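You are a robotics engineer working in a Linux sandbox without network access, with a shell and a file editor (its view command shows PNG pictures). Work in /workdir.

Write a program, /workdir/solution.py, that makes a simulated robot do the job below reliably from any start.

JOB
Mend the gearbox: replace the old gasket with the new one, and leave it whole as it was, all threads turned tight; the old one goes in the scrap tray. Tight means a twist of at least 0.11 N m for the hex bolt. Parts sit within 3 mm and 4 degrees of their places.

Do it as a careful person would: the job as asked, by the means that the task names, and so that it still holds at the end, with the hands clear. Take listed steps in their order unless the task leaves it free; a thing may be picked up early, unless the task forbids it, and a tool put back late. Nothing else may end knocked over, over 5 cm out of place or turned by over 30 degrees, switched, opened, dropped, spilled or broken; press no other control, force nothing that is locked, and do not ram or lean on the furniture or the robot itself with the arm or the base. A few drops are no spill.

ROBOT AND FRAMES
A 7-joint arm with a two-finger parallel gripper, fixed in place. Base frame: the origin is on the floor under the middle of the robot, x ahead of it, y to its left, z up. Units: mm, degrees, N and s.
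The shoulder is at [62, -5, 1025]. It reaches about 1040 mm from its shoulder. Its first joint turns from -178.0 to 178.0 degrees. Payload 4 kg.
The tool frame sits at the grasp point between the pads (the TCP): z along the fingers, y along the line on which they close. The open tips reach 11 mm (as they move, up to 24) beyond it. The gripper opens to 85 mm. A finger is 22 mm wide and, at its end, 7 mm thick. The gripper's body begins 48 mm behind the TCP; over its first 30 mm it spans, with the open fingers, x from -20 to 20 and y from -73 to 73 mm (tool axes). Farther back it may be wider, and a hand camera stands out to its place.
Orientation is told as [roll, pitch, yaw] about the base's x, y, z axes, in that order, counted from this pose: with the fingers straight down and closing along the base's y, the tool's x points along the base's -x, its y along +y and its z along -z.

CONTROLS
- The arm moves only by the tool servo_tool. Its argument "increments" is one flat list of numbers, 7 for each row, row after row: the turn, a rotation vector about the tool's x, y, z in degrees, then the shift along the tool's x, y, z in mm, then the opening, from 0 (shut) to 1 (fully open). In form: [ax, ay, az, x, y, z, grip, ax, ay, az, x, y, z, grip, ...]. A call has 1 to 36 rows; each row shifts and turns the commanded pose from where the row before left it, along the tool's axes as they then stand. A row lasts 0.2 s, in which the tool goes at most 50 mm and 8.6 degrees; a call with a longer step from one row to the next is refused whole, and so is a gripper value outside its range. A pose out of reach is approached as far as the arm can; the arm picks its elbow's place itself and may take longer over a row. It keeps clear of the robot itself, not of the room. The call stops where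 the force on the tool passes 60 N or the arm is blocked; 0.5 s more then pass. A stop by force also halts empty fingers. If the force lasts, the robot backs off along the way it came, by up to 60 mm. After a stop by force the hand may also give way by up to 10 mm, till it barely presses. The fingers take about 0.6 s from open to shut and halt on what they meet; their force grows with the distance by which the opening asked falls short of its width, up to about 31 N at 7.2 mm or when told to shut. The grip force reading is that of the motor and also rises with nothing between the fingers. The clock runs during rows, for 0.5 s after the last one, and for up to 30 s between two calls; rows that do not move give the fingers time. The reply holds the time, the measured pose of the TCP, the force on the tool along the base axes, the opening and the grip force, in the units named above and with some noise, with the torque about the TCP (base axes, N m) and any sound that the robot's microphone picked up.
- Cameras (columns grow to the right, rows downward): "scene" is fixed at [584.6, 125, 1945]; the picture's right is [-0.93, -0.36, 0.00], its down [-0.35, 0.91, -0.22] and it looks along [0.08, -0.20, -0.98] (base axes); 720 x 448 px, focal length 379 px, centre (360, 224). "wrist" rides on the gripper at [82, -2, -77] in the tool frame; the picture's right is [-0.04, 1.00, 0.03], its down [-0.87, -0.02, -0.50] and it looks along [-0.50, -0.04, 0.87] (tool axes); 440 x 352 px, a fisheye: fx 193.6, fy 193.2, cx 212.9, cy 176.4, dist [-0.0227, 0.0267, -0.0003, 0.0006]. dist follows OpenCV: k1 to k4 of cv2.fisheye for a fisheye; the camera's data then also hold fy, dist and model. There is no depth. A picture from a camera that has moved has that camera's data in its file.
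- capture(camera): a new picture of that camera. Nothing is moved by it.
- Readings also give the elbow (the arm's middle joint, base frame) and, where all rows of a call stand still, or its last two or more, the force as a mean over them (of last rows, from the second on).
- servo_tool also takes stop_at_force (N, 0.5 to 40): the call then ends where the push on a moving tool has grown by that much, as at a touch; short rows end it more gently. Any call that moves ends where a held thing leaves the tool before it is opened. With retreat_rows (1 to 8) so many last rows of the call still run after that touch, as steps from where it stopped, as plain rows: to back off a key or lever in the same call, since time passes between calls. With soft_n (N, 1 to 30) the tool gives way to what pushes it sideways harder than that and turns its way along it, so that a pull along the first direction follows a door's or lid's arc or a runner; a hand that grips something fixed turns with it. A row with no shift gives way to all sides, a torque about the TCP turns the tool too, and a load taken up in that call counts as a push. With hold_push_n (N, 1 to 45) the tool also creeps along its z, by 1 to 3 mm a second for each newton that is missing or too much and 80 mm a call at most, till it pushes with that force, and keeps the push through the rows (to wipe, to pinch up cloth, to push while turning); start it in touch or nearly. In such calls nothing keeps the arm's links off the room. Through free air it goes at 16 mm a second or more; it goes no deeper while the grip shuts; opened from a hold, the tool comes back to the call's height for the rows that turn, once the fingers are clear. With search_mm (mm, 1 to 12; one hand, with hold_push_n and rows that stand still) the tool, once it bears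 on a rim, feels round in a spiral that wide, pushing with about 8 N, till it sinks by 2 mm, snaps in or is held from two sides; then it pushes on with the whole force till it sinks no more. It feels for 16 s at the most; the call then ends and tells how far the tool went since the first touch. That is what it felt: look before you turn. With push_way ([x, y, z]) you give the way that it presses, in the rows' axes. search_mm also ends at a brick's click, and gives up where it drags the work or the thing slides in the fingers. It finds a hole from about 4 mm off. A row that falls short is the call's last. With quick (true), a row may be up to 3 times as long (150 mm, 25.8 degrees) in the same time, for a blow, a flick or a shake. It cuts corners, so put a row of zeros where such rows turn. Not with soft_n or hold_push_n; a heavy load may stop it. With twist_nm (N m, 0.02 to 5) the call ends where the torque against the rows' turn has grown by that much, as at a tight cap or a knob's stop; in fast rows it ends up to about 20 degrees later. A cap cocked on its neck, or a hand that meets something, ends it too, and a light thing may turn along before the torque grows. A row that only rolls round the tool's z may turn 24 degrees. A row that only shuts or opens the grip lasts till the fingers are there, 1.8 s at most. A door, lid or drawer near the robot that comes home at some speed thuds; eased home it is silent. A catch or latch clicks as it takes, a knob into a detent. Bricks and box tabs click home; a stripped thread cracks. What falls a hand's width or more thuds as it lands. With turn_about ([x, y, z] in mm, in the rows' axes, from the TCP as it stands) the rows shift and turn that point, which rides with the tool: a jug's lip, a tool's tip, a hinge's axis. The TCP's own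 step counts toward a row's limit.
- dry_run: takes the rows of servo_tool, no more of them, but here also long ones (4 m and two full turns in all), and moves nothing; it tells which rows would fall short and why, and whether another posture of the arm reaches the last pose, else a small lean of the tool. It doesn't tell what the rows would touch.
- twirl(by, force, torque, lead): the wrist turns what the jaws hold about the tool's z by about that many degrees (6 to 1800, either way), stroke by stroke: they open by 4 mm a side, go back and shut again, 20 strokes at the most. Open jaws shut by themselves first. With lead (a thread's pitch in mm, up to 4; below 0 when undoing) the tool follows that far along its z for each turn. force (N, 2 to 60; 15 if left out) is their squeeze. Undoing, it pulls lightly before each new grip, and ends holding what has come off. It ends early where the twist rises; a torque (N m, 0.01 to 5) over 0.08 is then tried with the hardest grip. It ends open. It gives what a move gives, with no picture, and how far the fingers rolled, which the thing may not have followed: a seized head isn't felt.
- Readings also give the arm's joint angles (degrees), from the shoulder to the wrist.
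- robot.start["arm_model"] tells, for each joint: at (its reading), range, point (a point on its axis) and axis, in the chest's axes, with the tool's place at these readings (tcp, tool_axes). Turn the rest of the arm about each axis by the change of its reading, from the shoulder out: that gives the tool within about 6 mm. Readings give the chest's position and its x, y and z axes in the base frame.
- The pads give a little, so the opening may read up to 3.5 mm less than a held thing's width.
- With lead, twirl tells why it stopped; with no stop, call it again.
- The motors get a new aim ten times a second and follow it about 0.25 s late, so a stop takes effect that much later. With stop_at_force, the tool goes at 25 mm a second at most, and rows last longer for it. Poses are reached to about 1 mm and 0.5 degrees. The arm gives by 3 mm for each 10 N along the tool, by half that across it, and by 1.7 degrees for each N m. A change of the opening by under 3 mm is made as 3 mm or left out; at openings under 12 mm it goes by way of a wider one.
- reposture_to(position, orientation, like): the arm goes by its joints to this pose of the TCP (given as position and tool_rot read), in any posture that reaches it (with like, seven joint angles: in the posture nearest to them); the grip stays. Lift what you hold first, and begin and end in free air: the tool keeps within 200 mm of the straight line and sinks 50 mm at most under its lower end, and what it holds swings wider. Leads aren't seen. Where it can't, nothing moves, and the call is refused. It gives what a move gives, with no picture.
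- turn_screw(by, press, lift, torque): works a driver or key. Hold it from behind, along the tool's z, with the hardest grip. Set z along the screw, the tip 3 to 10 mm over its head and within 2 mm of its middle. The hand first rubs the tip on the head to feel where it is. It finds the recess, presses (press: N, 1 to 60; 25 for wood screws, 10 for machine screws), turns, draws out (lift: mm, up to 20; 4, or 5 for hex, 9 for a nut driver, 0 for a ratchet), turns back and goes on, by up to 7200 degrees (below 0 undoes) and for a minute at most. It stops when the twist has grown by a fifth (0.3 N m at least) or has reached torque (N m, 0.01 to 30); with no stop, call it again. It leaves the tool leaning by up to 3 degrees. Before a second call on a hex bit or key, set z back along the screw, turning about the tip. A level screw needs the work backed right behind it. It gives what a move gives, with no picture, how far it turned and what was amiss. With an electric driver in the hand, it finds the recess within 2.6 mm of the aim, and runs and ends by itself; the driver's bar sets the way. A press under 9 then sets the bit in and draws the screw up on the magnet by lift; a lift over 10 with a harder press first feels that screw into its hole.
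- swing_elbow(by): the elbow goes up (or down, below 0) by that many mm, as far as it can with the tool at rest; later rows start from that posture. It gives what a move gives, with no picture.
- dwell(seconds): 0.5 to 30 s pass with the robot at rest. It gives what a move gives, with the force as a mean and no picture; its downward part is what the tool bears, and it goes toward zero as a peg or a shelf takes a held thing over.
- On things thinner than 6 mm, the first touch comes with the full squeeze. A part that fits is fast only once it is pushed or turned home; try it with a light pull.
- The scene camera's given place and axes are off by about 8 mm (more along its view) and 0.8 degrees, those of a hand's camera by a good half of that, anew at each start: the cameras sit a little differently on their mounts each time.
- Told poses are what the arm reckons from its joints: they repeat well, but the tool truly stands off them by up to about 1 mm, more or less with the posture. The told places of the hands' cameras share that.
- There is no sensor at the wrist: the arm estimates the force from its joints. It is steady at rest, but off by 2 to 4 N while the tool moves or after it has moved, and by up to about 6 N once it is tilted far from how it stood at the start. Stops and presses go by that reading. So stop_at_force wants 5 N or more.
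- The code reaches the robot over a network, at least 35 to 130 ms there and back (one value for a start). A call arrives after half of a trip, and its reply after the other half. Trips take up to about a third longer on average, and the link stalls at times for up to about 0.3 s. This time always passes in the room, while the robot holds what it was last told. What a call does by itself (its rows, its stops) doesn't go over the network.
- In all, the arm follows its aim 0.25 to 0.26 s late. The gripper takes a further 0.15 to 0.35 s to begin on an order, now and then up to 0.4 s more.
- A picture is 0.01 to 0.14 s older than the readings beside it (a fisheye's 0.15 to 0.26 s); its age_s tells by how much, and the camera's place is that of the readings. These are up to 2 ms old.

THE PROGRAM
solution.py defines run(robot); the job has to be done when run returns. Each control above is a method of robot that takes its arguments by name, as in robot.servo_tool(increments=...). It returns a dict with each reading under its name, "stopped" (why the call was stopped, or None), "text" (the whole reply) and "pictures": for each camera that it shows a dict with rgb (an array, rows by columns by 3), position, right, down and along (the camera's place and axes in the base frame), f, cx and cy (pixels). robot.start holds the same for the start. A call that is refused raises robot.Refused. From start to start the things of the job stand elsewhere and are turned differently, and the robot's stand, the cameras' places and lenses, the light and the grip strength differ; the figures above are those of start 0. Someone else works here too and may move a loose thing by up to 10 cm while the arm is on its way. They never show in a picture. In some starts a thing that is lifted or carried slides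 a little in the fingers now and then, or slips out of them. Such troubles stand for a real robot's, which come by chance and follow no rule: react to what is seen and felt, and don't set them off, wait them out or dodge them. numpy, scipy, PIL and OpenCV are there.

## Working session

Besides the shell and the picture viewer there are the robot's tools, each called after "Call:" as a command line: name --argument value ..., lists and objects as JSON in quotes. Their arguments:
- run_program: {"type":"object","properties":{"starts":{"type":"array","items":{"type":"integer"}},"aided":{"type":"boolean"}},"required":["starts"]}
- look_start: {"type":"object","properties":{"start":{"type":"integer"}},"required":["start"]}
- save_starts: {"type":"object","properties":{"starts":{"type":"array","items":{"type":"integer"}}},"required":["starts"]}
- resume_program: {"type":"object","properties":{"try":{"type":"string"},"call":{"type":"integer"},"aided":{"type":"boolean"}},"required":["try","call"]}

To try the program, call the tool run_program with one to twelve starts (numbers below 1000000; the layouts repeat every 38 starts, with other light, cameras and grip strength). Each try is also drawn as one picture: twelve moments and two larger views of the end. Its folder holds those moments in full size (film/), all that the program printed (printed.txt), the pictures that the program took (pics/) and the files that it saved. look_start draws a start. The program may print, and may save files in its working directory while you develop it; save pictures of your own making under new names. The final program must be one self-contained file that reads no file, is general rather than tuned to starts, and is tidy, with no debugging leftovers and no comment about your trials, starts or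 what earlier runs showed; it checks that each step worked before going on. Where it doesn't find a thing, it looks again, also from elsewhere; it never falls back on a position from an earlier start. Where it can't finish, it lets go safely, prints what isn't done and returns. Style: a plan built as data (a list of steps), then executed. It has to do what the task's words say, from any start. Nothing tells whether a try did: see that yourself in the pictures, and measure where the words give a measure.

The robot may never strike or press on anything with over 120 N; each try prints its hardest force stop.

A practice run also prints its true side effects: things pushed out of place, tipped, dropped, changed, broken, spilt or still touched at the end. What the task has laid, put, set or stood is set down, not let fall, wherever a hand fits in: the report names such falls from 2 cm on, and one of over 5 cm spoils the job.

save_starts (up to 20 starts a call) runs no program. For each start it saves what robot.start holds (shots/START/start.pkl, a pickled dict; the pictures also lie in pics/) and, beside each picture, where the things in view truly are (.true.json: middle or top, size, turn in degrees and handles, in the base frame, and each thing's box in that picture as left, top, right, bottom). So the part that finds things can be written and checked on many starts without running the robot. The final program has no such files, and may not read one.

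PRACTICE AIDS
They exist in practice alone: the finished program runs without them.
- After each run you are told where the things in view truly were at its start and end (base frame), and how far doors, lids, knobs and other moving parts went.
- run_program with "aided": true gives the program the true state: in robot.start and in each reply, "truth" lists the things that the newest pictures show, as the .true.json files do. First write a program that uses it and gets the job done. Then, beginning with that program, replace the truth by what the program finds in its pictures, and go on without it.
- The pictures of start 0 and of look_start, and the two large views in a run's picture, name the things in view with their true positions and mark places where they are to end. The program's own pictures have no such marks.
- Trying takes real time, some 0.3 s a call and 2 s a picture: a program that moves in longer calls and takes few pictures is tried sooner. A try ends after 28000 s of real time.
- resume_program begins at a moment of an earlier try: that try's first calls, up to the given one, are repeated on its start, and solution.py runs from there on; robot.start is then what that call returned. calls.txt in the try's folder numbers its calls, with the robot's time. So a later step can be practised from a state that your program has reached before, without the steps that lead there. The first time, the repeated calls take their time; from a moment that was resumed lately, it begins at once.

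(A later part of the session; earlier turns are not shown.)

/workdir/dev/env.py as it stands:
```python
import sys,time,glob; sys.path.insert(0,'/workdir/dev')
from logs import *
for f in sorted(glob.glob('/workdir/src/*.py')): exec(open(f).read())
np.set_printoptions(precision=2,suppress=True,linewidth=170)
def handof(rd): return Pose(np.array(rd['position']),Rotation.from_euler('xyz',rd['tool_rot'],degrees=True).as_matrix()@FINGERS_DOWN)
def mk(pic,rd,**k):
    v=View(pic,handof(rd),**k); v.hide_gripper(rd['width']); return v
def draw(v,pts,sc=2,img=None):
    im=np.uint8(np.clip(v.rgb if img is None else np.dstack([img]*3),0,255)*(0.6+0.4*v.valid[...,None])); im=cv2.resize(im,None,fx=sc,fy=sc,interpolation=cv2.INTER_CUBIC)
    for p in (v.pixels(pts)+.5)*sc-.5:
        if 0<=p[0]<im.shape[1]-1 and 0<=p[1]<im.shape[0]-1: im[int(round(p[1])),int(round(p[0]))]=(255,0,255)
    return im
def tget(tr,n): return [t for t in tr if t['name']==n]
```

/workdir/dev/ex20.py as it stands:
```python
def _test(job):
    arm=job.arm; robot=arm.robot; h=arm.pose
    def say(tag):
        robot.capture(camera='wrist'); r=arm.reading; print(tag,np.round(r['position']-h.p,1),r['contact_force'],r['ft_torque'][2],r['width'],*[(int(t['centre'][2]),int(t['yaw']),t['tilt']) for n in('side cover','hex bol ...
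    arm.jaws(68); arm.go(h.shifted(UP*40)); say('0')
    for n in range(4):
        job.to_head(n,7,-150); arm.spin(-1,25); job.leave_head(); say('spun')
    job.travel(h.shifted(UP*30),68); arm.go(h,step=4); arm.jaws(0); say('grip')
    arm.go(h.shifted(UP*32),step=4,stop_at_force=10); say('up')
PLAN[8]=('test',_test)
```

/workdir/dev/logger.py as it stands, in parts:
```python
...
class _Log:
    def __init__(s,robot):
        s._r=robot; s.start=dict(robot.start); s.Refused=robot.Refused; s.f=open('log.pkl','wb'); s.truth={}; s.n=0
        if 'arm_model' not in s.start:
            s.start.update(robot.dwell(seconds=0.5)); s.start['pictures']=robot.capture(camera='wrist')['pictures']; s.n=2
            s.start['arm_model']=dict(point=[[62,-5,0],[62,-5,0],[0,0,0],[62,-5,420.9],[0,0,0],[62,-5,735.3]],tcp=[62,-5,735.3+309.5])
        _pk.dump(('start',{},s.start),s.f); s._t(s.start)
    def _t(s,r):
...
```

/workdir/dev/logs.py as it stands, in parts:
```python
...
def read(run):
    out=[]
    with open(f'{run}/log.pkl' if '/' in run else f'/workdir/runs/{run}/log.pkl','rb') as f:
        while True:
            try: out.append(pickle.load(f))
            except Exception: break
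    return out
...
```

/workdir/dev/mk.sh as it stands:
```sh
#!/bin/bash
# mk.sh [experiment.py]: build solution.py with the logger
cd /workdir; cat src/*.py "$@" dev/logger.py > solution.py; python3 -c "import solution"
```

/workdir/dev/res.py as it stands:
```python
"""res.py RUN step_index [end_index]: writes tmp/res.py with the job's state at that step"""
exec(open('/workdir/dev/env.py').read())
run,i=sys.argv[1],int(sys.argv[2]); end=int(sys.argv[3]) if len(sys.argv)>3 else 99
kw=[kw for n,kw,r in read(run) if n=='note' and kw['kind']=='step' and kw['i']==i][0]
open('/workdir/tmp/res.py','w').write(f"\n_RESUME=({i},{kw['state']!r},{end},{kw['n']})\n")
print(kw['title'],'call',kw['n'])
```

Call:
resume_program --try "029_start30" --call 104 --aided true

```text
start 30: the program crashed; ended at 538 s after 0 calls; force stops 0; side effects: gc cover is still touched; picture: runs/031_start30/film.png
truly, at the start (base frame, mm): new gasket middle [499.0, 419.0, 812.0], turned 136.0 degrees; side cover middle [569.0, 108.0, 868.0], turned -85.0 degrees; hex bolt middle [601.0, 173.0, 860.0], turned -85.0 degrees; hex bolt middle [519.0, 166.0, 861.0], turned -62.0 degrees; hex bolt middle [607.0, 59.0, 860.0], turned -85.0 degrees; hex bolt middle [535.0, 52.0, 860.0], turned -85.0 degrees; old gasket middle [557.0, 106.0, 847.0], turned -85.0 degrees; scrap top [562.0, -129.0, 798.0], turned -82.0 degrees; scrap tray middle [562.0, -129.0, 810.0], turned -82.0 degrees
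truly, at the end (base frame, mm): new gasket middle [499.0, 419.0, 812.0], turned 136.0 degrees; side cover middle [568.0, 108.0, 868.0], turned -85.0 degrees; hex bolt middle [607.0, 59.0, 868.0], turned -145.0 degrees; hex bolt middle [535.0, 52.0, 868.0], turned -142.0 degrees; old gasket middle [557.0, 106.0, 847.0], turned -85.0 degrees; scrap top [562.0, -129.0, 798.0], turned -82.0 degrees; bolt block middle [595.0, 246.0, 810.0], turned -78.0 degrees; scrap tray middle [562.0, -129.0, 810.0], turned -82.0 degrees; gasket rest middle [506.0, 420.0, 803.0], turned -63.0 degrees
Traceback (most recent call last):
  File "solution.py", line 1195, in run
    _run(L)
    ~~~~^^^
  File "solution.py", line 1112, in run
    job = Job(robot)
  File "solution.py", line 839, in __init__
    super().__init__(robot)
    ~~~~~~~~~~~~~~~~^^^^^^^
  File "solution.py", line 673, in __init__
    self.camera_place = self.arm.pose.inverse().of(robot.start["pictures"]["wrist"]["position"])
                                                   ~~~~~~~~~~~~~~~~~~~~~~~^^^^^^^^^
KeyError: 'wrist'
```

```bash
cd /workdir && python3 - <<'E'
s=open('dev/logger.py').read()
s=s.replace("""        _pk.dump(('start'""","""        if 'wrist' not in s.start.get('pictures',{}): s.start['pictures']=robot.capture(camera='wrist')['pictures']; s.n+=1
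        _pk.dump(('start'""")
open('dev/logger.py','w').write(s)
E
dev/mk.sh tmp/res.py dev/ex20.py
```

```text
(no output)
```

Call:
resume_program --try "029_start30" --call 104 --aided true

```text
start 30: the program ran to its end; ended at 624 s after 38 calls; force stops 0; side effects: gc cover is still touched; picture: runs/032_start30/film.png
truly, at the start (base frame, mm): new gasket middle [499.0, 419.0, 812.0], turned 136.0 degrees; side cover middle [569.0, 108.0, 868.0], turned -85.0 degrees; hex bolt middle [601.0, 173.0, 860.0], turned -85.0 degrees; hex bolt middle [519.0, 166.0, 861.0], turned -62.0 degrees; hex bolt middle [607.0, 59.0, 860.0], turned -85.0 degrees; hex bolt middle [535.0, 52.0, 860.0], turned -85.0 degrees; old gasket middle [557.0, 106.0, 847.0], turned -85.0 degrees; scrap top [562.0, -129.0, 798.0], turned -82.0 degrees; scrap tray middle [562.0, -129.0, 810.0], turned -82.0 degrees
truly, at the end (base frame, mm): new gasket middle [499.0, 419.0, 812.0], turned 136.0 degrees; side cover middle [569.0, 108.0, 900.0], turned -84.0 degrees; hex bolt middle [607.0, 59.0, 892.0], turned 96.0 degrees; hex bolt middle [535.0, 52.0, 892.0], turned 155.0 degrees; old gasket middle [557.0, 107.0, 879.0], turned -84.0 degrees; scrap top [562.0, -129.0, 798.0], turned -82.0 degrees; bolt block middle [595.0, 246.0, 810.0], turned -78.0 degrees; scrap tray middle [562.0, -129.0, 810.0], turned -82.0 degrees; gasket rest middle [506.0, 420.0, 803.0], turned -63.0 degrees
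truly, parts that move: fuel tap turns from 0 (shut) to 60 (open) degrees: 0.1 at the start, 0.1 to 0.1 on the way, 0.1 at the end; choke lever turns from 0 (shut) to 45 (open) degrees: -0 at the start, -0 to -0 on the way, -0 at the end; throttle lever turns from 0 (shut) to 30 (open) degrees: 0 at the start, 0 to 0 on the way, 0 at the end
0 [-0.6  0.4 41. ] [1.3, -0.6, -1.0] -0.07 68.0 (868, -85, 0) (868, -127, 0) (868, -120, 0) (868, -145, 0) (868, -142, 0)  
spun [36.6 61.7 29.6] [0.5, -1.2, -0.5] -0.07 25.2 (868, -85, 0) (868, 47, 0) (868, -120, 0) (868, -145, 0) (868, -142, 0)  
spun [-30.4 -59.7  29.3] [1.7, -1.3, -2.4] -0.02 25.2 (868, -84, 0) (868, -120, 0) (868, 156, 0)  
spun [ 42.4 -52.9  29.4] [1.3, -1.6, -1.0] 0.02 25.2 (868, -85, 0) (868, 47, 0) (868, -120, 0) (868, 96, 0) (868, 156, 0)  
spun [-45.5  53.5  29.3] [0.1, -1.4, -0.5] 0.0 25.2 (868, -84, 0) (868, 51, 0) (868, 169, 0) (868, 96, 0) (868, 155, 0)  
grip [ 0.1 -0.3  0.2] [1.2, -0.9, 0.9] -0.06 39.6 (868, -85, 0) (868, 96, 0) (868, 155, 0)  
up [-0.1  0.1 32.4] [0.3, -1.5, -4.2] -0.05 39.6 (900, -84, 0) (892, 96, 0) (892, 155, 0)  
The gearbox is mended.
```

```bash
cd /workdir && wc -l src/*.py && cat src/00_head.py src/10_arm.py
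```

```text
  115 src/00_head.py
  164 src/10_arm.py
  233 src/20_view.py
   56 src/30_shapes.py
   91 src/40_parts.py
  465 src/50_job.py
 1124 total
"""Replace the gasket of a gearbox: bolts undone, cover off, gaskets swapped, cover on, bolts tight.

Units are mm, degrees, N and s. The hand camera does the seeing; its mount is calibrated on the new gasket.
"""
from dataclasses import dataclass
from itertools import product
from typing import Callable

import cv2
import numpy as np
from scipy import ndimage
from scipy.optimize import least_squares
from scipy.spatial.transform import Rotation

UP = np.array([0.0, 0.0, 1.0])


class Unfinished(Exception):
    """A step could not be done."""


# ---------------------------------------------------------------- geometry

def turn(vector):
    """Rotation matrix of a rotation vector."""
    return Rotation.from_rotvec(np.array(vector, float), degrees=True).as_matrix()


def turn_vector(matrix):
    return Rotation.from_matrix(matrix).as_rotvec(degrees=True)


def unit(vector):
    vector = np.asarray(vector, float)
    return vector / (np.linalg.norm(vector, axis=-1, keepdims=True) + 1e-12)


def heading(angle):
    """Level unit vector(s) at the given angle(s) from x."""
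    angle = np.radians(angle)
    return np.stack([np.cos(angle), np.sin(angle), 0 * angle], -1)


def bearing(vector):
    return np.degrees(np.arctan2(vector[1], vector[0]))


def wrap(angle, period=360.0):
    return (angle + period / 2) % period - period / 2


def apart(a, b):
    """Level distance between points."""
    return np.linalg.norm(np.asarray(a)[..., :2] - np.asarray(b)[..., :2], axis=-1)


def at_height(point, z):
    return np.array([point[0], point[1], z], float)


def swing(a, b):
    """The shortest rotation vector that takes direction a to direction b."""
    axis = np.cross(a, b)
    return unit(axis) * np.degrees(np.arctan2(np.linalg.norm(axis), np.dot(a, b)))


@dataclass(frozen=True)
class Pose:
    p: np.ndarray
    R: np.ndarray

    @staticmethod
    def level(point, yaw=0.0):
        return Pose(np.array(point, float), turn(UP * yaw))

    def __matmul__(self, other):
        return Pose(self.of(other.p), self.R @ other.R)

    def of(self, points):
        return np.asarray(points, float) @ self.R.T + self.p

    def inverse(self):
        return Pose(-self.R.T @ self.p, self.R.T)

    def shifted(self, shift):
        return Pose(self.p + shift, self.R)

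    def turned(self, vector, pivot=None):
        pivot = self.p if pivot is None else pivot
        rotation = turn(vector)
        return Pose(pivot + rotation @ (self.p - pivot), rotation @ self.R)

    def nudged(self, step):
        """Shifted by step[:3] and turned by step[3:6], both in its own axes."""
        return self @ Pose(np.asarray(step[:3], float), turn(step[3:6]))

    def freed(self, axes, values):
        """Nudged along only some of those six axes."""
        step = np.zeros(6)
        step[list(axes)] = values
        return self.nudged(step)

    def gap(self, other):
        """The distance to another pose, a degree counting as a millimetre."""
        return np.hypot(np.linalg.norm(other.p - self.p), np.linalg.norm(turn_vector(self.R.T @ other.R)))

    @property
    def yaw(self):
        return bearing(self.R[:, 0])

    @property
    def tilt(self):
        return np.linalg.norm(swing(UP, self.R[:, 2]))


# ---------------------------------------------------------------- the arm

FINGERS_DOWN = np.diag([-1.0, 1.0, -1.0])
FULL_OPENING = 85.0
MAX_ROWS = 36
STROKE = 300.0


def tip_reach(opening):
    """How far the finger tips stand beyond the TCP: they swing on links as the jaws shut."""
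    return 24.0 - 13.0 * (max(opening - 10.0, 0.0) / 75.0) ** 2


def hand_down(point, yaw):
    return Pose(np.array(point, float), turn(UP * yaw) @ FINGERS_DOWN)


class Arm:
    """Absolute moves on top of servo_tool, which only takes steps from the pose last commanded."""

    def __init__(self, robot):
        self.robot = robot
        self.reading = robot.start
        self.aim = self.pose
        self.settled_readings = 1
        self.opening = FULL_OPENING
        model = robot.start["arm_model"]
        joints = np.array(model["point"])
        self.shoulder = np.array(robot.start["chest position"]) + at_height(joints[0], joints[1][2])
        self.span = np.linalg.norm(joints[3] - joints[1]) + np.linalg.norm(joints[5] - joints[3])
        self.hand_length = np.linalg.norm(model["tcp"] - joints[5])

    @property
    def pose(self):
        rotation = Rotation.from_euler("xyz", self.reading["tool_rot"], degrees=True).as_matrix()
        return Pose(np.array(self.reading["position"], float), rotation @ FINGERS_DOWN)

    @property
    def width(self):
        return self.reading["width"]

    def easy_yaw(self, point):
        """The hand's yaw over a point that leaves the last joint in the middle of its range."""
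        return 180.0 + bearing(np.asarray(point) - self.shoulder)

    def slack(self, pose):
        """How much reach the arm has to spare at a pose."""
        return self.span - np.linalg.norm(pose.of([0, 0, -self.hand_length]) - self.shoulder)

    def reaches(self, pose):
        """Whether the hand can come straight down to the pose."""
        twist = self.lean_and_yaw(pose)[1] - self.easy_yaw(pose.p)
        return self.slack(pose.shifted(UP * 35)) > 8 and abs(twist) < 165

    def leaned(self, pose, pivot, spare=15.0):
        """The pose, leaned outward about the pivot just enough to be in reach."""
        axis = np.cross(unit(at_height(pivot - self.shoulder, 0)), UP)
        for angle in np.arange(0.0, 45.0, 0.5):
            leaning = pose.turned(axis * angle, pivot)
            if self.slack(leaning) >= spare:
                break
        return leaning

    def lean_and_yaw(self, pose):
        """The yaw counts on past a half turn where the last joint now does."""
        lean = swing(-UP, pose.R[:, 2])
        yaw = bearing((turn(-lean) @ pose.R @ FINGERS_DOWN)[:, 0])
        near = self.easy_yaw(pose.p) + (self.reading["joint angles"][-1] if pose is self.aim else 0.0)
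        return lean, near + wrap(yaw - near)

    def path(self, start, goal, step, turn_step):
        """Poses on the straight way to the goal, turning the way round that the wrist can."""
        (lean0, yaw0), (lean1, yaw1) = self.lean_and_yaw(start), self.lean_and_yaw(goal)
        angle = np.linalg.norm(lean1 - lean0) + abs(yaw1 - yaw0)
        count = int(max(np.linalg.norm(goal.p - start.p) / step, angle / turn_step)) + 1
        return [hand_down(start.p + t * (goal.p - start.p), yaw0 + t * (yaw1 - yaw0)).turned(lean0 + t * (lean1 - lean0))
                for t in np.arange(1, count + 1) / count]

    def send(self, rows, **options):
        """Run rows of [turn, shift, opening]; returns why they were stopped, or None."""
        for first in range(0, len(rows), MAX_ROWS):
            chunk = rows[first:first + MAX_ROWS]
            way = [self.aim]
            for row in chunk:
                way.append(way[-1].nudged([*row[3:6], *row[:3]]))
            flat = [float(value) for row in chunk for value in (*row[:6], row[6] / FULL_OPENING)]
            self.reading = self.robot.servo_tool(increments=flat, **options)
            self.aim, self.opening = way[-1], chunk[-1][6]
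            if self.reading["stopped"] or np.linalg.norm(self.pose.p - self.aim.p) > 12:
                self.resume_from(way)
                return self.reading["stopped"] or "the pose was not reached"
        return None

    def resume_from(self, way):
        """After a stop, the commanded pose lies on the way, as far along as the tool got."""
        here = self.pose
        fine = [Pose(a.p + t * (b.p - a.p), a.R @ turn(t * turn_vector(a.R.T @ b.R)))
                for a, b in zip(way, way[1:]) for t in np.linspace(0, 1, 13)]
        misses = [here.gap(pose) for pose in fine]
        self.aim, self.settled_readings = (fine[int(np.argmin(misses))], 3) if min(misses) < 3 else (here, 1)

    def go(self, *goals, opening=None, step=30.0, turn_step=8.0, rest=0, **options):
        """Move through the goals, step mm a row, then stand still for some rows."""
        opening = self.opening if opening is None else opening
        rows, aim = [], self.aim
        for goal in goals:
            for pose in self.path(aim, goal, step, turn_step):
                change = aim.inverse() @ pose
                shift, spin = np.round(change.p, 1), np.round(turn_vector(change.R), 1)
                rows.append([*spin, *shift, opening])
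                aim = aim.nudged([*shift, *spin])
        return self.send(rows + [[0] * 6 + [opening]] * rest, **options)

    def hover(self, *goals, **options):
        """Move through free air and come to rest; the reading there corrects the reckoned aim."""
        stopped = self.go(*goals, rest=3, **options)
        if not stopped:
            self.settled_readings += 1
            miss = self.aim.inverse() @ self.pose
            miss = np.r_[miss.p, turn_vector(miss.R)]
            gain = 1.0 if np.linalg.norm(miss) > 3 else max(1 / self.settled_readings, 0.1)
            self.aim = self.aim.nudged(gain * miss)
        return stopped

    def jaws(self, opening, rest=0):
        self.send([[0] * 6 + [opening]] * (1 + rest))
        return self.width

    def lower(self, goal, force, leeway, beyond):
        """Go down slowly, up to beyond mm past the goal, till a touch. Returns the height left above the goal."""
        for _ in range(4):
            before = self.pose.p[2]
            touched = self.go(goal.shifted(-UP * beyond), step=1.5, stop_at_force=force)
            left = self.pose.p[2] - goal.p[2]
            if not touched or left < leeway or before - self.pose.p[2] < 1.5:
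                break
        return left

    def feel_in(self, goal, push):
        """Feel round for the hole or the pins. Returns the height left above the goal."""
        down = self.aim.R.T @ -UP
        self.send([[0] * 6 + [self.opening]] * 10, hold_push_n=push, search_mm=5, push_way=down.tolist())
        self.take_over(self.reading)
        return self.pose.p[2] - goal.p[2]

    def spin(self, way, opening):
        """One stroke: shut, roll by STROKE while following the thread (way 1 is clockwise), open and roll back."""
        turning = [[0, 0, way * STROKE / 15, 0, 0, way * sink, 0] for sink in (0.1, 0.1, 0.0) * 5]
        back = [[0, 0, -way * STROKE / 15, 0, 0, 0, opening]] * 15
        return self.send([[0] * 7] + turning) or self.send([[0] * 6 + [opening]] + back)

    def twirl(self, **arguments):
        self.take_over(self.robot.twirl(**arguments))
        return self.reading["stopped"] or ""

    def take_over(self, reading):
        self.reading = reading
        self.aim, self.settled_readings = self.pose, 1

    def reposture(self, pose, joints):
        angles = Rotation.from_matrix(pose.R @ FINGERS_DOWN).as_euler("xyz", degrees=True)
        self.take_over(self.robot.reposture_to(position=pose.p.tolist(), orientation=angles.tolist(), like=joints))
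```

```bash
cd /workdir && cat src/20_view.py src/30_shapes.py
```

```text
# ---------------------------------------------------------------- pictures

class View:
    """One picture with its camera; colours are given relative to the bench's."""

    def __init__(self, picture, hand=None, mount=np.zeros(6), white=np.ones(3)):
        left, _, right = np.linalg.svd(np.array([picture[k] for k in ("right", "down", "along")], float).T)
        self.told = Pose(np.array(picture["position"], float), left @ right)
        self.hand = hand
        self.focal = np.array([picture["f"], picture.get("fy", picture["f"])])
        self.centre = np.array([picture["cx"], picture["cy"]])
        self.fisheye = picture["dist"] if picture.get("model") == "fisheye" else None
        self.raw = np.asarray(picture["rgb"], np.float32)
        self.valid = np.ones(self.raw.shape[:2], np.float32)
        self.correct(mount, white)

    def correct(self, mount, white):
        self.camera = self.told.nudged(mount)
        self.rgb = self.raw / np.float32(white / np.mean(white))
        self.images = {}

    def image(self, feature):
        if feature not in self.images:
            self.images[feature] = np.float32(feature(self))
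        return self.images[feature]

    def stretch(self, angle):
        return np.polyval([*self.fisheye[::-1], 1.0], angle ** 2)

    def pixels(self, points, camera=None):
        q = (camera or self.camera).inverse().of(points)
        if self.fisheye is None:
            return q[..., :2] / np.maximum(q[..., 2:], 1.0) * self.focal + self.centre
        radius = np.hypot(q[..., 0], q[..., 1]) + 1e-9
        angle = np.arctan2(radius, q[..., 2])
        return q[..., :2] * (angle * self.stretch(angle) / radius)[..., None] * self.focal + self.centre

    def rays(self, pixels):
        flat = (np.asarray(pixels, float) - self.centre) / self.focal
        radius = np.linalg.norm(flat, axis=-1, keepdims=True) + 1e-12
        angle = np.arctan(radius)
        if self.fisheye is not None:
            angles = np.linspace(0, 1.7, 1000)
            angle = np.interp(radius, angles * self.stretch(angles), angles)
        return np.concatenate([flat / radius * np.sin(angle), np.cos(angle)], -1) @ self.camera.R.T

    def on_level(self, pixels, z):
        rays = self.rays(pixels)
        return self.camera.p + rays * (z - self.camera.p[2]) / np.minimum(rays[..., 2:], -1e-3)

    def sample(self, image, points):
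        """The image's values where the points show; 0 outside of it."""
        pixels = np.float32(self.pixels(points))
        sheet = pixels.reshape(-1, pixels.shape[-2] if pixels.ndim > 1 else 1, 2)
        values = cv2.remap(np.float32(image), sheet[..., 0], sheet[..., 1], cv2.INTER_LINEAR)
        return values.reshape(pixels.shape[:-1] + image.shape[2:])

    def hide(self, corners):
        """Mark what a convex body with these corners covers as not seen."""
        outline = cv2.convexHull(np.int32(np.round(np.clip(self.pixels(corners), -2000, 2000))).reshape(-1, 2))
        cv2.fillConvexPoly(self.valid, outline, 0.0)

    def hide_gripper(self, opening):
        rows, columns = np.indices(self.valid.shape)
        self.valid[np.hypot(columns - self.centre[0], rows - self.centre[1]) > 1.1 * self.focal[0]] = 0
        half, tip = opening / 2, tip_reach(opening)
        for side in (-1, 1):
            for depth, inner, outer, back, front in ((12, half - 0.7, half + 9, tip - 38, tip + 1),
                                                     (14, half, half + 19, tip - 60, tip - 22),
                                                     (20, half, half + 36, -45, tip - 38),
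                                                     (22, 0, 70, -65, -44)):
                self.hide(self.hand.of([[x, side * y, z] for x in (-depth, 0, depth)
                                        for y in np.linspace(inner, outer, 3) for z in (back, front)]))

    def ratio(self, a, b):
        """Log ratio of two colour channels."""
        return np.log((self.rgb[..., a] + 6) / (self.rgb[..., b] + 6))


def ramp(values, low, high):
    return np.float32(np.clip((values - low) / (high - low), 0, 1))


def green(view):
    return (view.rgb[..., 1] - view.rgb[..., 0] - np.maximum(view.rgb[..., 2] - view.rgb[..., 1] - 10, 0)) / 60


def blue(view):
    return 2 * np.minimum(view.ratio(2, 0), 0.4 + 2 * view.ratio(2, 1))


def red(view):
    return np.minimum(view.ratio(0, 1), 2 * (view.ratio(0, 1) - view.ratio(1, 2)))


def rusty(view):
    return 2 * np.clip(view.ratio(0, 2), -0.1, 0.5) - 3 * np.maximum(view.ratio(0, 1) - 0.45, 0)


def brassy(view):
    return ramp(view.ratio(1, 2), 0.1, 0.55) * (1 - ramp(view.ratio(0, 1), 0.6, 0.9))


def dark(view):
    return -np.sqrt(view.rgb.mean(-1) / 25)


class Sheet:
    """A level square grid of points, onto which pictures are spread."""

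    def __init__(self, middle, half, cell):
        steps = np.arange(-int(half / cell), int(half / cell) + 1) * cell
        self.points = np.asarray(middle, float) + np.stack([*np.meshgrid(steps, steps), np.zeros((len(steps),) * 2)], -1)
        self.cell = cell

    def spread(self, views, feature):
        """The feature's mean over the views that see each point, and the number of those views."""
        seen = np.array([view.sample(view.valid, self.points) for view in views])
        values = np.array([view.sample(view.image(feature), self.points) for view in views])
        return np.float32((values * seen).sum(0) / np.maximum(seen.sum(0), 0.5)), seen.sum(0)

    def patches(self, mask, bridge=0.0):
        """The points of each connected patch of the mask, largest first; gaps up to bridge mm are closed."""
        size = 2 * int(bridge / self.cell / 2) + 1
        closed = cv2.morphologyEx(np.uint8(mask), cv2.MORPH_CLOSE, np.ones((size, size), np.uint8))
        labels, _ = ndimage.label(closed)
        found = [self.points[box][labels[box] == n + 1] for n, box in enumerate(ndimage.find_objects(labels))]
        return sorted(found, key=len, reverse=True)


def rectangle(points):
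    """Pose (x along the long side) and size of the smallest rectangle round level points."""
    middle, size, angle = cv2.minAreaRect(np.float32(points[:, :2]))
    return Pose.level([*middle, points[0, 2]], angle + 90 * (size[0] < size[1])), np.sort(size)[::-1]


@dataclass(frozen=True)
class Outline:
    """An edge across which a feature falls off: level outward normals, and one or more rims of points."""
    feature: Callable
    normals: np.ndarray
    rims: np.ndarray

    def seen_from(self, eye):
        """For each normal, the point of the rim that stands out farthest."""
        out = ((self.rims - eye) * self.normals).sum(-1) / (eye[2] - self.rims[..., 2])
        return self.rims[out.argmax(0), np.arange(len(self.normals))]


def search_outlines(views, outlines, sheet, yaws):
    """The level pose on the sheet where a body's edges show best, and how well they do, from 0 to 1."""
    half = int(max(apart(outline.rims, np.zeros(3)).max() for outline in outlines) / sheet.cell) + 1
    falls = [falling_ways(views, outline.feature, sheet, outline.rims[..., 2].mean()) for outline in outlines]
    best = None, -1.0
    for yaw in yaws:
        spin, score = turn(UP * yaw).T, 0.0
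        for outline, fall in zip(outlines, falls):
            columns, rows = np.int32(np.round(outline.rims.mean(0) @ spin / sheet.cell))[:, :2].T + half
            for image, part in zip(fall, (outline.normals @ spin).T):
                template = np.zeros((2 * half + 1,) * 2, np.float32)
                np.add.at(template, (rows, columns), part / len(part) / len(outlines))
                score = score + cv2.filter2D(image, -1, template, borderType=cv2.BORDER_CONSTANT)
        if score.max() > best[1]:
            best = Pose.level(sheet.points.reshape(-1, 3)[score.argmax()], yaw), score.max()
    return best


def falling_ways(views, feature, sheet, height):
    """The x and y parts of the direction in which the feature falls off, at a height above the sheet."""
    falls, count = 0.0, 0.0
    for view in views:
        points = sheet.points + UP * height
        image = cv2.GaussianBlur(view.sample(view.image(feature), points), (0, 0), 1.5 / sheet.cell)
        seen = cv2.erode(view.sample(view.valid, points), np.ones((5, 5)))
        fall = -np.array(np.gradient(image, sheet.cell)[::-1])
        falls, count = falls + seen * fall / (np.linalg.norm(fall, axis=0) + 0.05), count + seen
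    return np.float32(falls / np.maximum(count, 1.0))


def find_edges(view, image, points, normals, search):
    """Where the image falls off most, within search mm along each outward normal.

    Returns which points were in sight, which of them have an edge, and its pixel.
    """
    offsets = np.linspace(-1, 1, 31) * (search + 1.0)
    spacing = offsets[1] - offsets[0]
    lines = points[:, None] + normals[:, None] * offsets[:, None]
    in_sight = view.sample(view.valid, lines).min(1) > 0.9
    fall = -ndimage.gaussian_filter1d(view.sample(image, lines), 0.5 / spacing, axis=1, order=1, mode="nearest") / spacing
    peak = (fall * np.exp(-0.5 * (offsets / search) ** 2))[:, 2:-2].argmax(1) + 2
    near = np.abs(offsets - offsets[peak, None]) < 1.3
    height = np.where(near, fall, 0).max(1)
    weight = np.where(near, np.maximum(fall - 0.5 * height[:, None], 0), 0) + 1e-9
    edges = points + normals * ((weight @ offsets) / weight.sum(1))[:, None]
    return in_sight, in_sight & (height > 0.05), view.pixels(edges)


def match_outlines(views, outlines, pose, search):
    """Pairs of a body's edge points and the pixels of edges near them; also how many points were in sight."""
    matches, visible = [], 0
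    for view, outline in product(views, outlines):
        points, normals = outline.seen_from(pose.inverse().of(view.camera.p)), outline.normals
        in_sight, found, pixels = find_edges(view, view.image(outline.feature), pose.of(points), normals @ pose.R.T, search)
        along = unit(view.pixels(pose.of(points + 0.1 * np.cross(UP, normals))) - view.pixels(pose.of(points)))
        matches.append((view, points[found], pixels[found], along[found][:, ::-1] * [1, -1]))
        visible += in_sight.sum()
    return matches, visible


def edge_misses(matches, pose, grow=1.0, mount=None):
    """Distances in pixels from the body's edges to those found."""
    return np.concatenate([
        ((view.pixels(pose.of(points * grow), None if mount is None else view.told.nudged(mount)) - pixels) * across).sum(1)
        for view, points, pixels, across in matches])


def fit_outlines(views, outlines, pose, free, firm=0.05):
    """Fit a body's edges to the pictures, moving it along its free axes; firm holds it to the pose given.

    Returns the pose and the share of the visible edge that was found in its place.
    """
    share = 0.0
    for search in (6, 3, 2, 1.5):
        matches, visible = match_outlines(views, outlines, pose, search)
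        if sum(len(match[1]) for match in matches) < 12:
            return pose, 0.0
        fit = least_squares(lambda values: np.r_[edge_misses(matches, pose.freed(free, values)), firm * values],
                            np.zeros(len(free)), loss="cauchy", f_scale=search / 3, max_nfev=30)
        pose = pose.freed(free, fit.x)
        share = np.sum(np.abs(edge_misses(matches, pose)) < 1.0) / visible
    return pose, share


# ---------------------------------------------------------------- the parts' shapes
# Gearbox, cover and gaskets share one frame: on the gasket's upper face, x toward the small end, the tab toward -y.
# All lengths are multiplied by the size that is measured.

BOLT_HOLES = np.array([[-56.76, 41.16, 0], [58.1, -36.22, 0], [58.1, 36.22, 0], [-56.76, -41.16, 0]])  # crosswise
PIN_HOLES = np.array([[-19.63, 47.27, 0], [75.13, 0, 0]])
BAND_WIDTH, GASKET_THICKNESS, TAB_WIDTH, TAB_END = 7.9, 1.5, 22.8, np.array([-9.7, -72.9, 0])
HOUSING_HEIGHT, PLATE_TOP, PLATE_HALVES = 53.5, -48.0, (98.7, 70.1)
COVER_HEIGHT, BOSS, BOSS_WIDTH, SEAL_RADIUS = 21.5, np.array([1.2, 0, 40.3]), 40.0, 8.3
HEAD_WIDTH, HEAD_TOP, BOLT_TIP, THREAD_DEPTH, PITCH = 13.0, 32.4, -9.6, 7.0, 1.25  # heights of a tight bolt


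def gasket_distance(points):
    """Signed distance to the gasket's edge: an egg-shaped band with a tab and six eyes."""
    x, y = points[..., 0], points[..., 1]
    big, small, slope = -24.53, 38.73, 0.1766
    core = np.clip(x - np.abs(y) * slope / np.sqrt(1 - slope ** 2), big, small)
    egg = np.hypot(x - core, y) - 48.68 + slope * (core - big)
    across, along = np.abs(x + 9.68) - 4.5, np.abs(y + 51.45) - 14.55
    tab = np.hypot(np.maximum(across, 0), np.maximum(along, 0)) + np.minimum(np.maximum(across, along), 0) - 6.9
    to_hole = apart(points[..., None, :], np.r_[BOLT_HOLES, PIN_HOLES]).min(-1)
    band = np.maximum(np.minimum(egg, tab), -egg - BAND_WIDTH)
    return np.maximum(np.minimum(band, to_hole - 9.2), 4.1 - to_hole)


def gasket_outline(size, colour):
    points = Sheet(np.zeros(3), 95, 1.5).points.reshape(-1, 3)
    points = points[np.abs(gasket_distance(points)) < 0.5]
    normals = unit(np.stack([gasket_distance(points + e) - gasket_distance(points - e) for e in 0.05 * np.eye(3)], -1))
    return Outline(colour, normals, size * (points - normals * gasket_distance(points)[:, None])[None])


def round_outline(size, feature, middles, rims):
    """Upright round things, with rims of the given heights and radii."""
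    normals = np.tile(heading(np.arange(0, 360, 10)), (len(middles), 1))
    middles = np.repeat(middles, 36, axis=0)
    return Outline(feature, normals, size * np.array([middles + UP * z + radius * normals for z, radius in rims]))


def seal_outline(size):
    return round_outline(size, dark, [BOSS], [(0, SEAL_RADIUS)])


def heads_outline(size, holes=BOLT_HOLES, rise=0.0):
    return round_outline(size, brassy, holes + UP * rise / size, [(COVER_HEIGHT + 0.5, 7.9), (HEAD_TOP, 6.8)])


def plate_outline(size):
    points, normals = [], []
    for quarter in range(4):
        normal, out, half = heading(90 * quarter), PLATE_HALVES[quarter % 2], PLATE_HALVES[1 - quarter % 2] - 15
        points += [at_height(BOSS, PLATE_TOP) + normal * out + np.cross(UP, normal) * along for along in np.linspace(-half, half, 40)]
        normals += [normal] * 40
    return Outline(blue, np.array(normals), size * np.array([points]))
```

```bash
cd /workdir && cat src/40_parts.py
```

```text
# ---------------------------------------------------------------- the loose parts

LEVEL, UPRIGHT, ANY_WAY = (0, 1, 5), (0, 1, 2, 5), range(6)


@dataclass(frozen=True)
class Grip:
    """Where the pads take a part, how far the tips reach past that point, and the hand's yaw in the part's frame."""
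    point: np.ndarray
    depth: float
    yaw: float
    opening: float
    width: float
    play: float


class Part:
    """Something that is carried; pose is where it was last seen."""

    def __init__(self, name, size, pose):
        self.name, self.size, self.pose = name, size, pose

    def fit(self, views, pose, free, firm):
        return fit_outlines(views, self.outlines(pose), pose, free, firm)

    def sighted(self, views, guesses, free, firm=0.05):
        """Fit the part to the pictures from each guess and keep the best, if that is good enough."""
        fits = []
        for guess in guesses:
            fits.append(self.fit(views, guess, free, firm))
            if fits[-1][1] > 0.7:
                break
        pose, share = max(fits, key=lambda fit: fit[1])
        if share > 0.5:
            self.pose = pose
        return share > 0.5

    def guesses(self, views, middle, half, heights):
        """The likeliest level pose at each of the heights, within half mm of the middle."""
        places = [Pose.level(at_height(middle, z)) for z in heights]
        found = [search_outlines(views, self.outlines(place), Sheet(place.p, half, 2.5), range(0, 360, 4)) for place in places]
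        return [pose for pose, _ in sorted(found, key=lambda hit: -hit[1])]


class Gasket(Part):
    height = 0.0

    def __init__(self, name, size, pose, colour):
        super().__init__(name, size, pose)
        self.outline = gasket_outline(size, colour)

    def outlines(self, pose):
        return [self.outline]

    def tab_shows(self, views, pose):
        """How much of its colour there is at the place of the tab, in the picture that shows it best."""
        points = pose.of(self.size * Sheet(TAB_END + [0, 6, 0], 3, 1).points)
        return max(np.median(view.sample(view.image(self.outline.feature) * view.valid, points)) for view in views)

    def grips(self, by_tab):
        tab = [Grip(self.size * (TAB_END + [0, 11, 0]), 5.5, yaw, 36, TAB_WIDTH * self.size, 3.5) for yaw in (90, -90)]
        band = [Grip(self.size * np.array([x, side * (41.05 - 0.1794 * x), 0]), 4.5, yaw - side * 10.2, 18,
                     BAND_WIDTH * self.size, 2.5)
                for x, side in ((15, 1), (18, -1), (28, 1), (3, 1), (30, -1)) for yaw in (0, 180)]
        return tab if by_tab else band + tab


class Cover(Part):
    """The cover with the undone bolts, which stay in its holes."""
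    height = HEAD_TOP

    def __init__(self, name, size, seat):
        super().__init__(name, size, seat)
        self.seat = seat

    def outlines(self, pose):
        """The bolts hang by their heads, unless they stand on their threads or on the bench."""
        tip = BOLT_TIP * self.size
        support = tip + THREAD_DEPTH if apart(pose.p, self.seat.p) < 5 else -HOUSING_HEIGHT * self.size
        rise = np.clip(self.seat.p[2] + support - pose.p[2] - tip, 0, -tip)
        return [seal_outline(self.size), heads_outline(self.size, rise=rise)]

    def guesses(self, views, middle, half, heights):
        return [pose.turned(UP * angle, pose.of(BOSS * self.size))
                for pose in super().guesses(views, middle, half, heights) for angle in (0, 180)]

    def grips(self):
        """Across the cover first: held so, it bears a push on the gasket's tab."""
        return [Grip(self.size * BOSS - 6 * UP, 8, yaw, 68, BOSS_WIDTH * self.size, 4) for yaw in (180, 0, -90, 90)]
```

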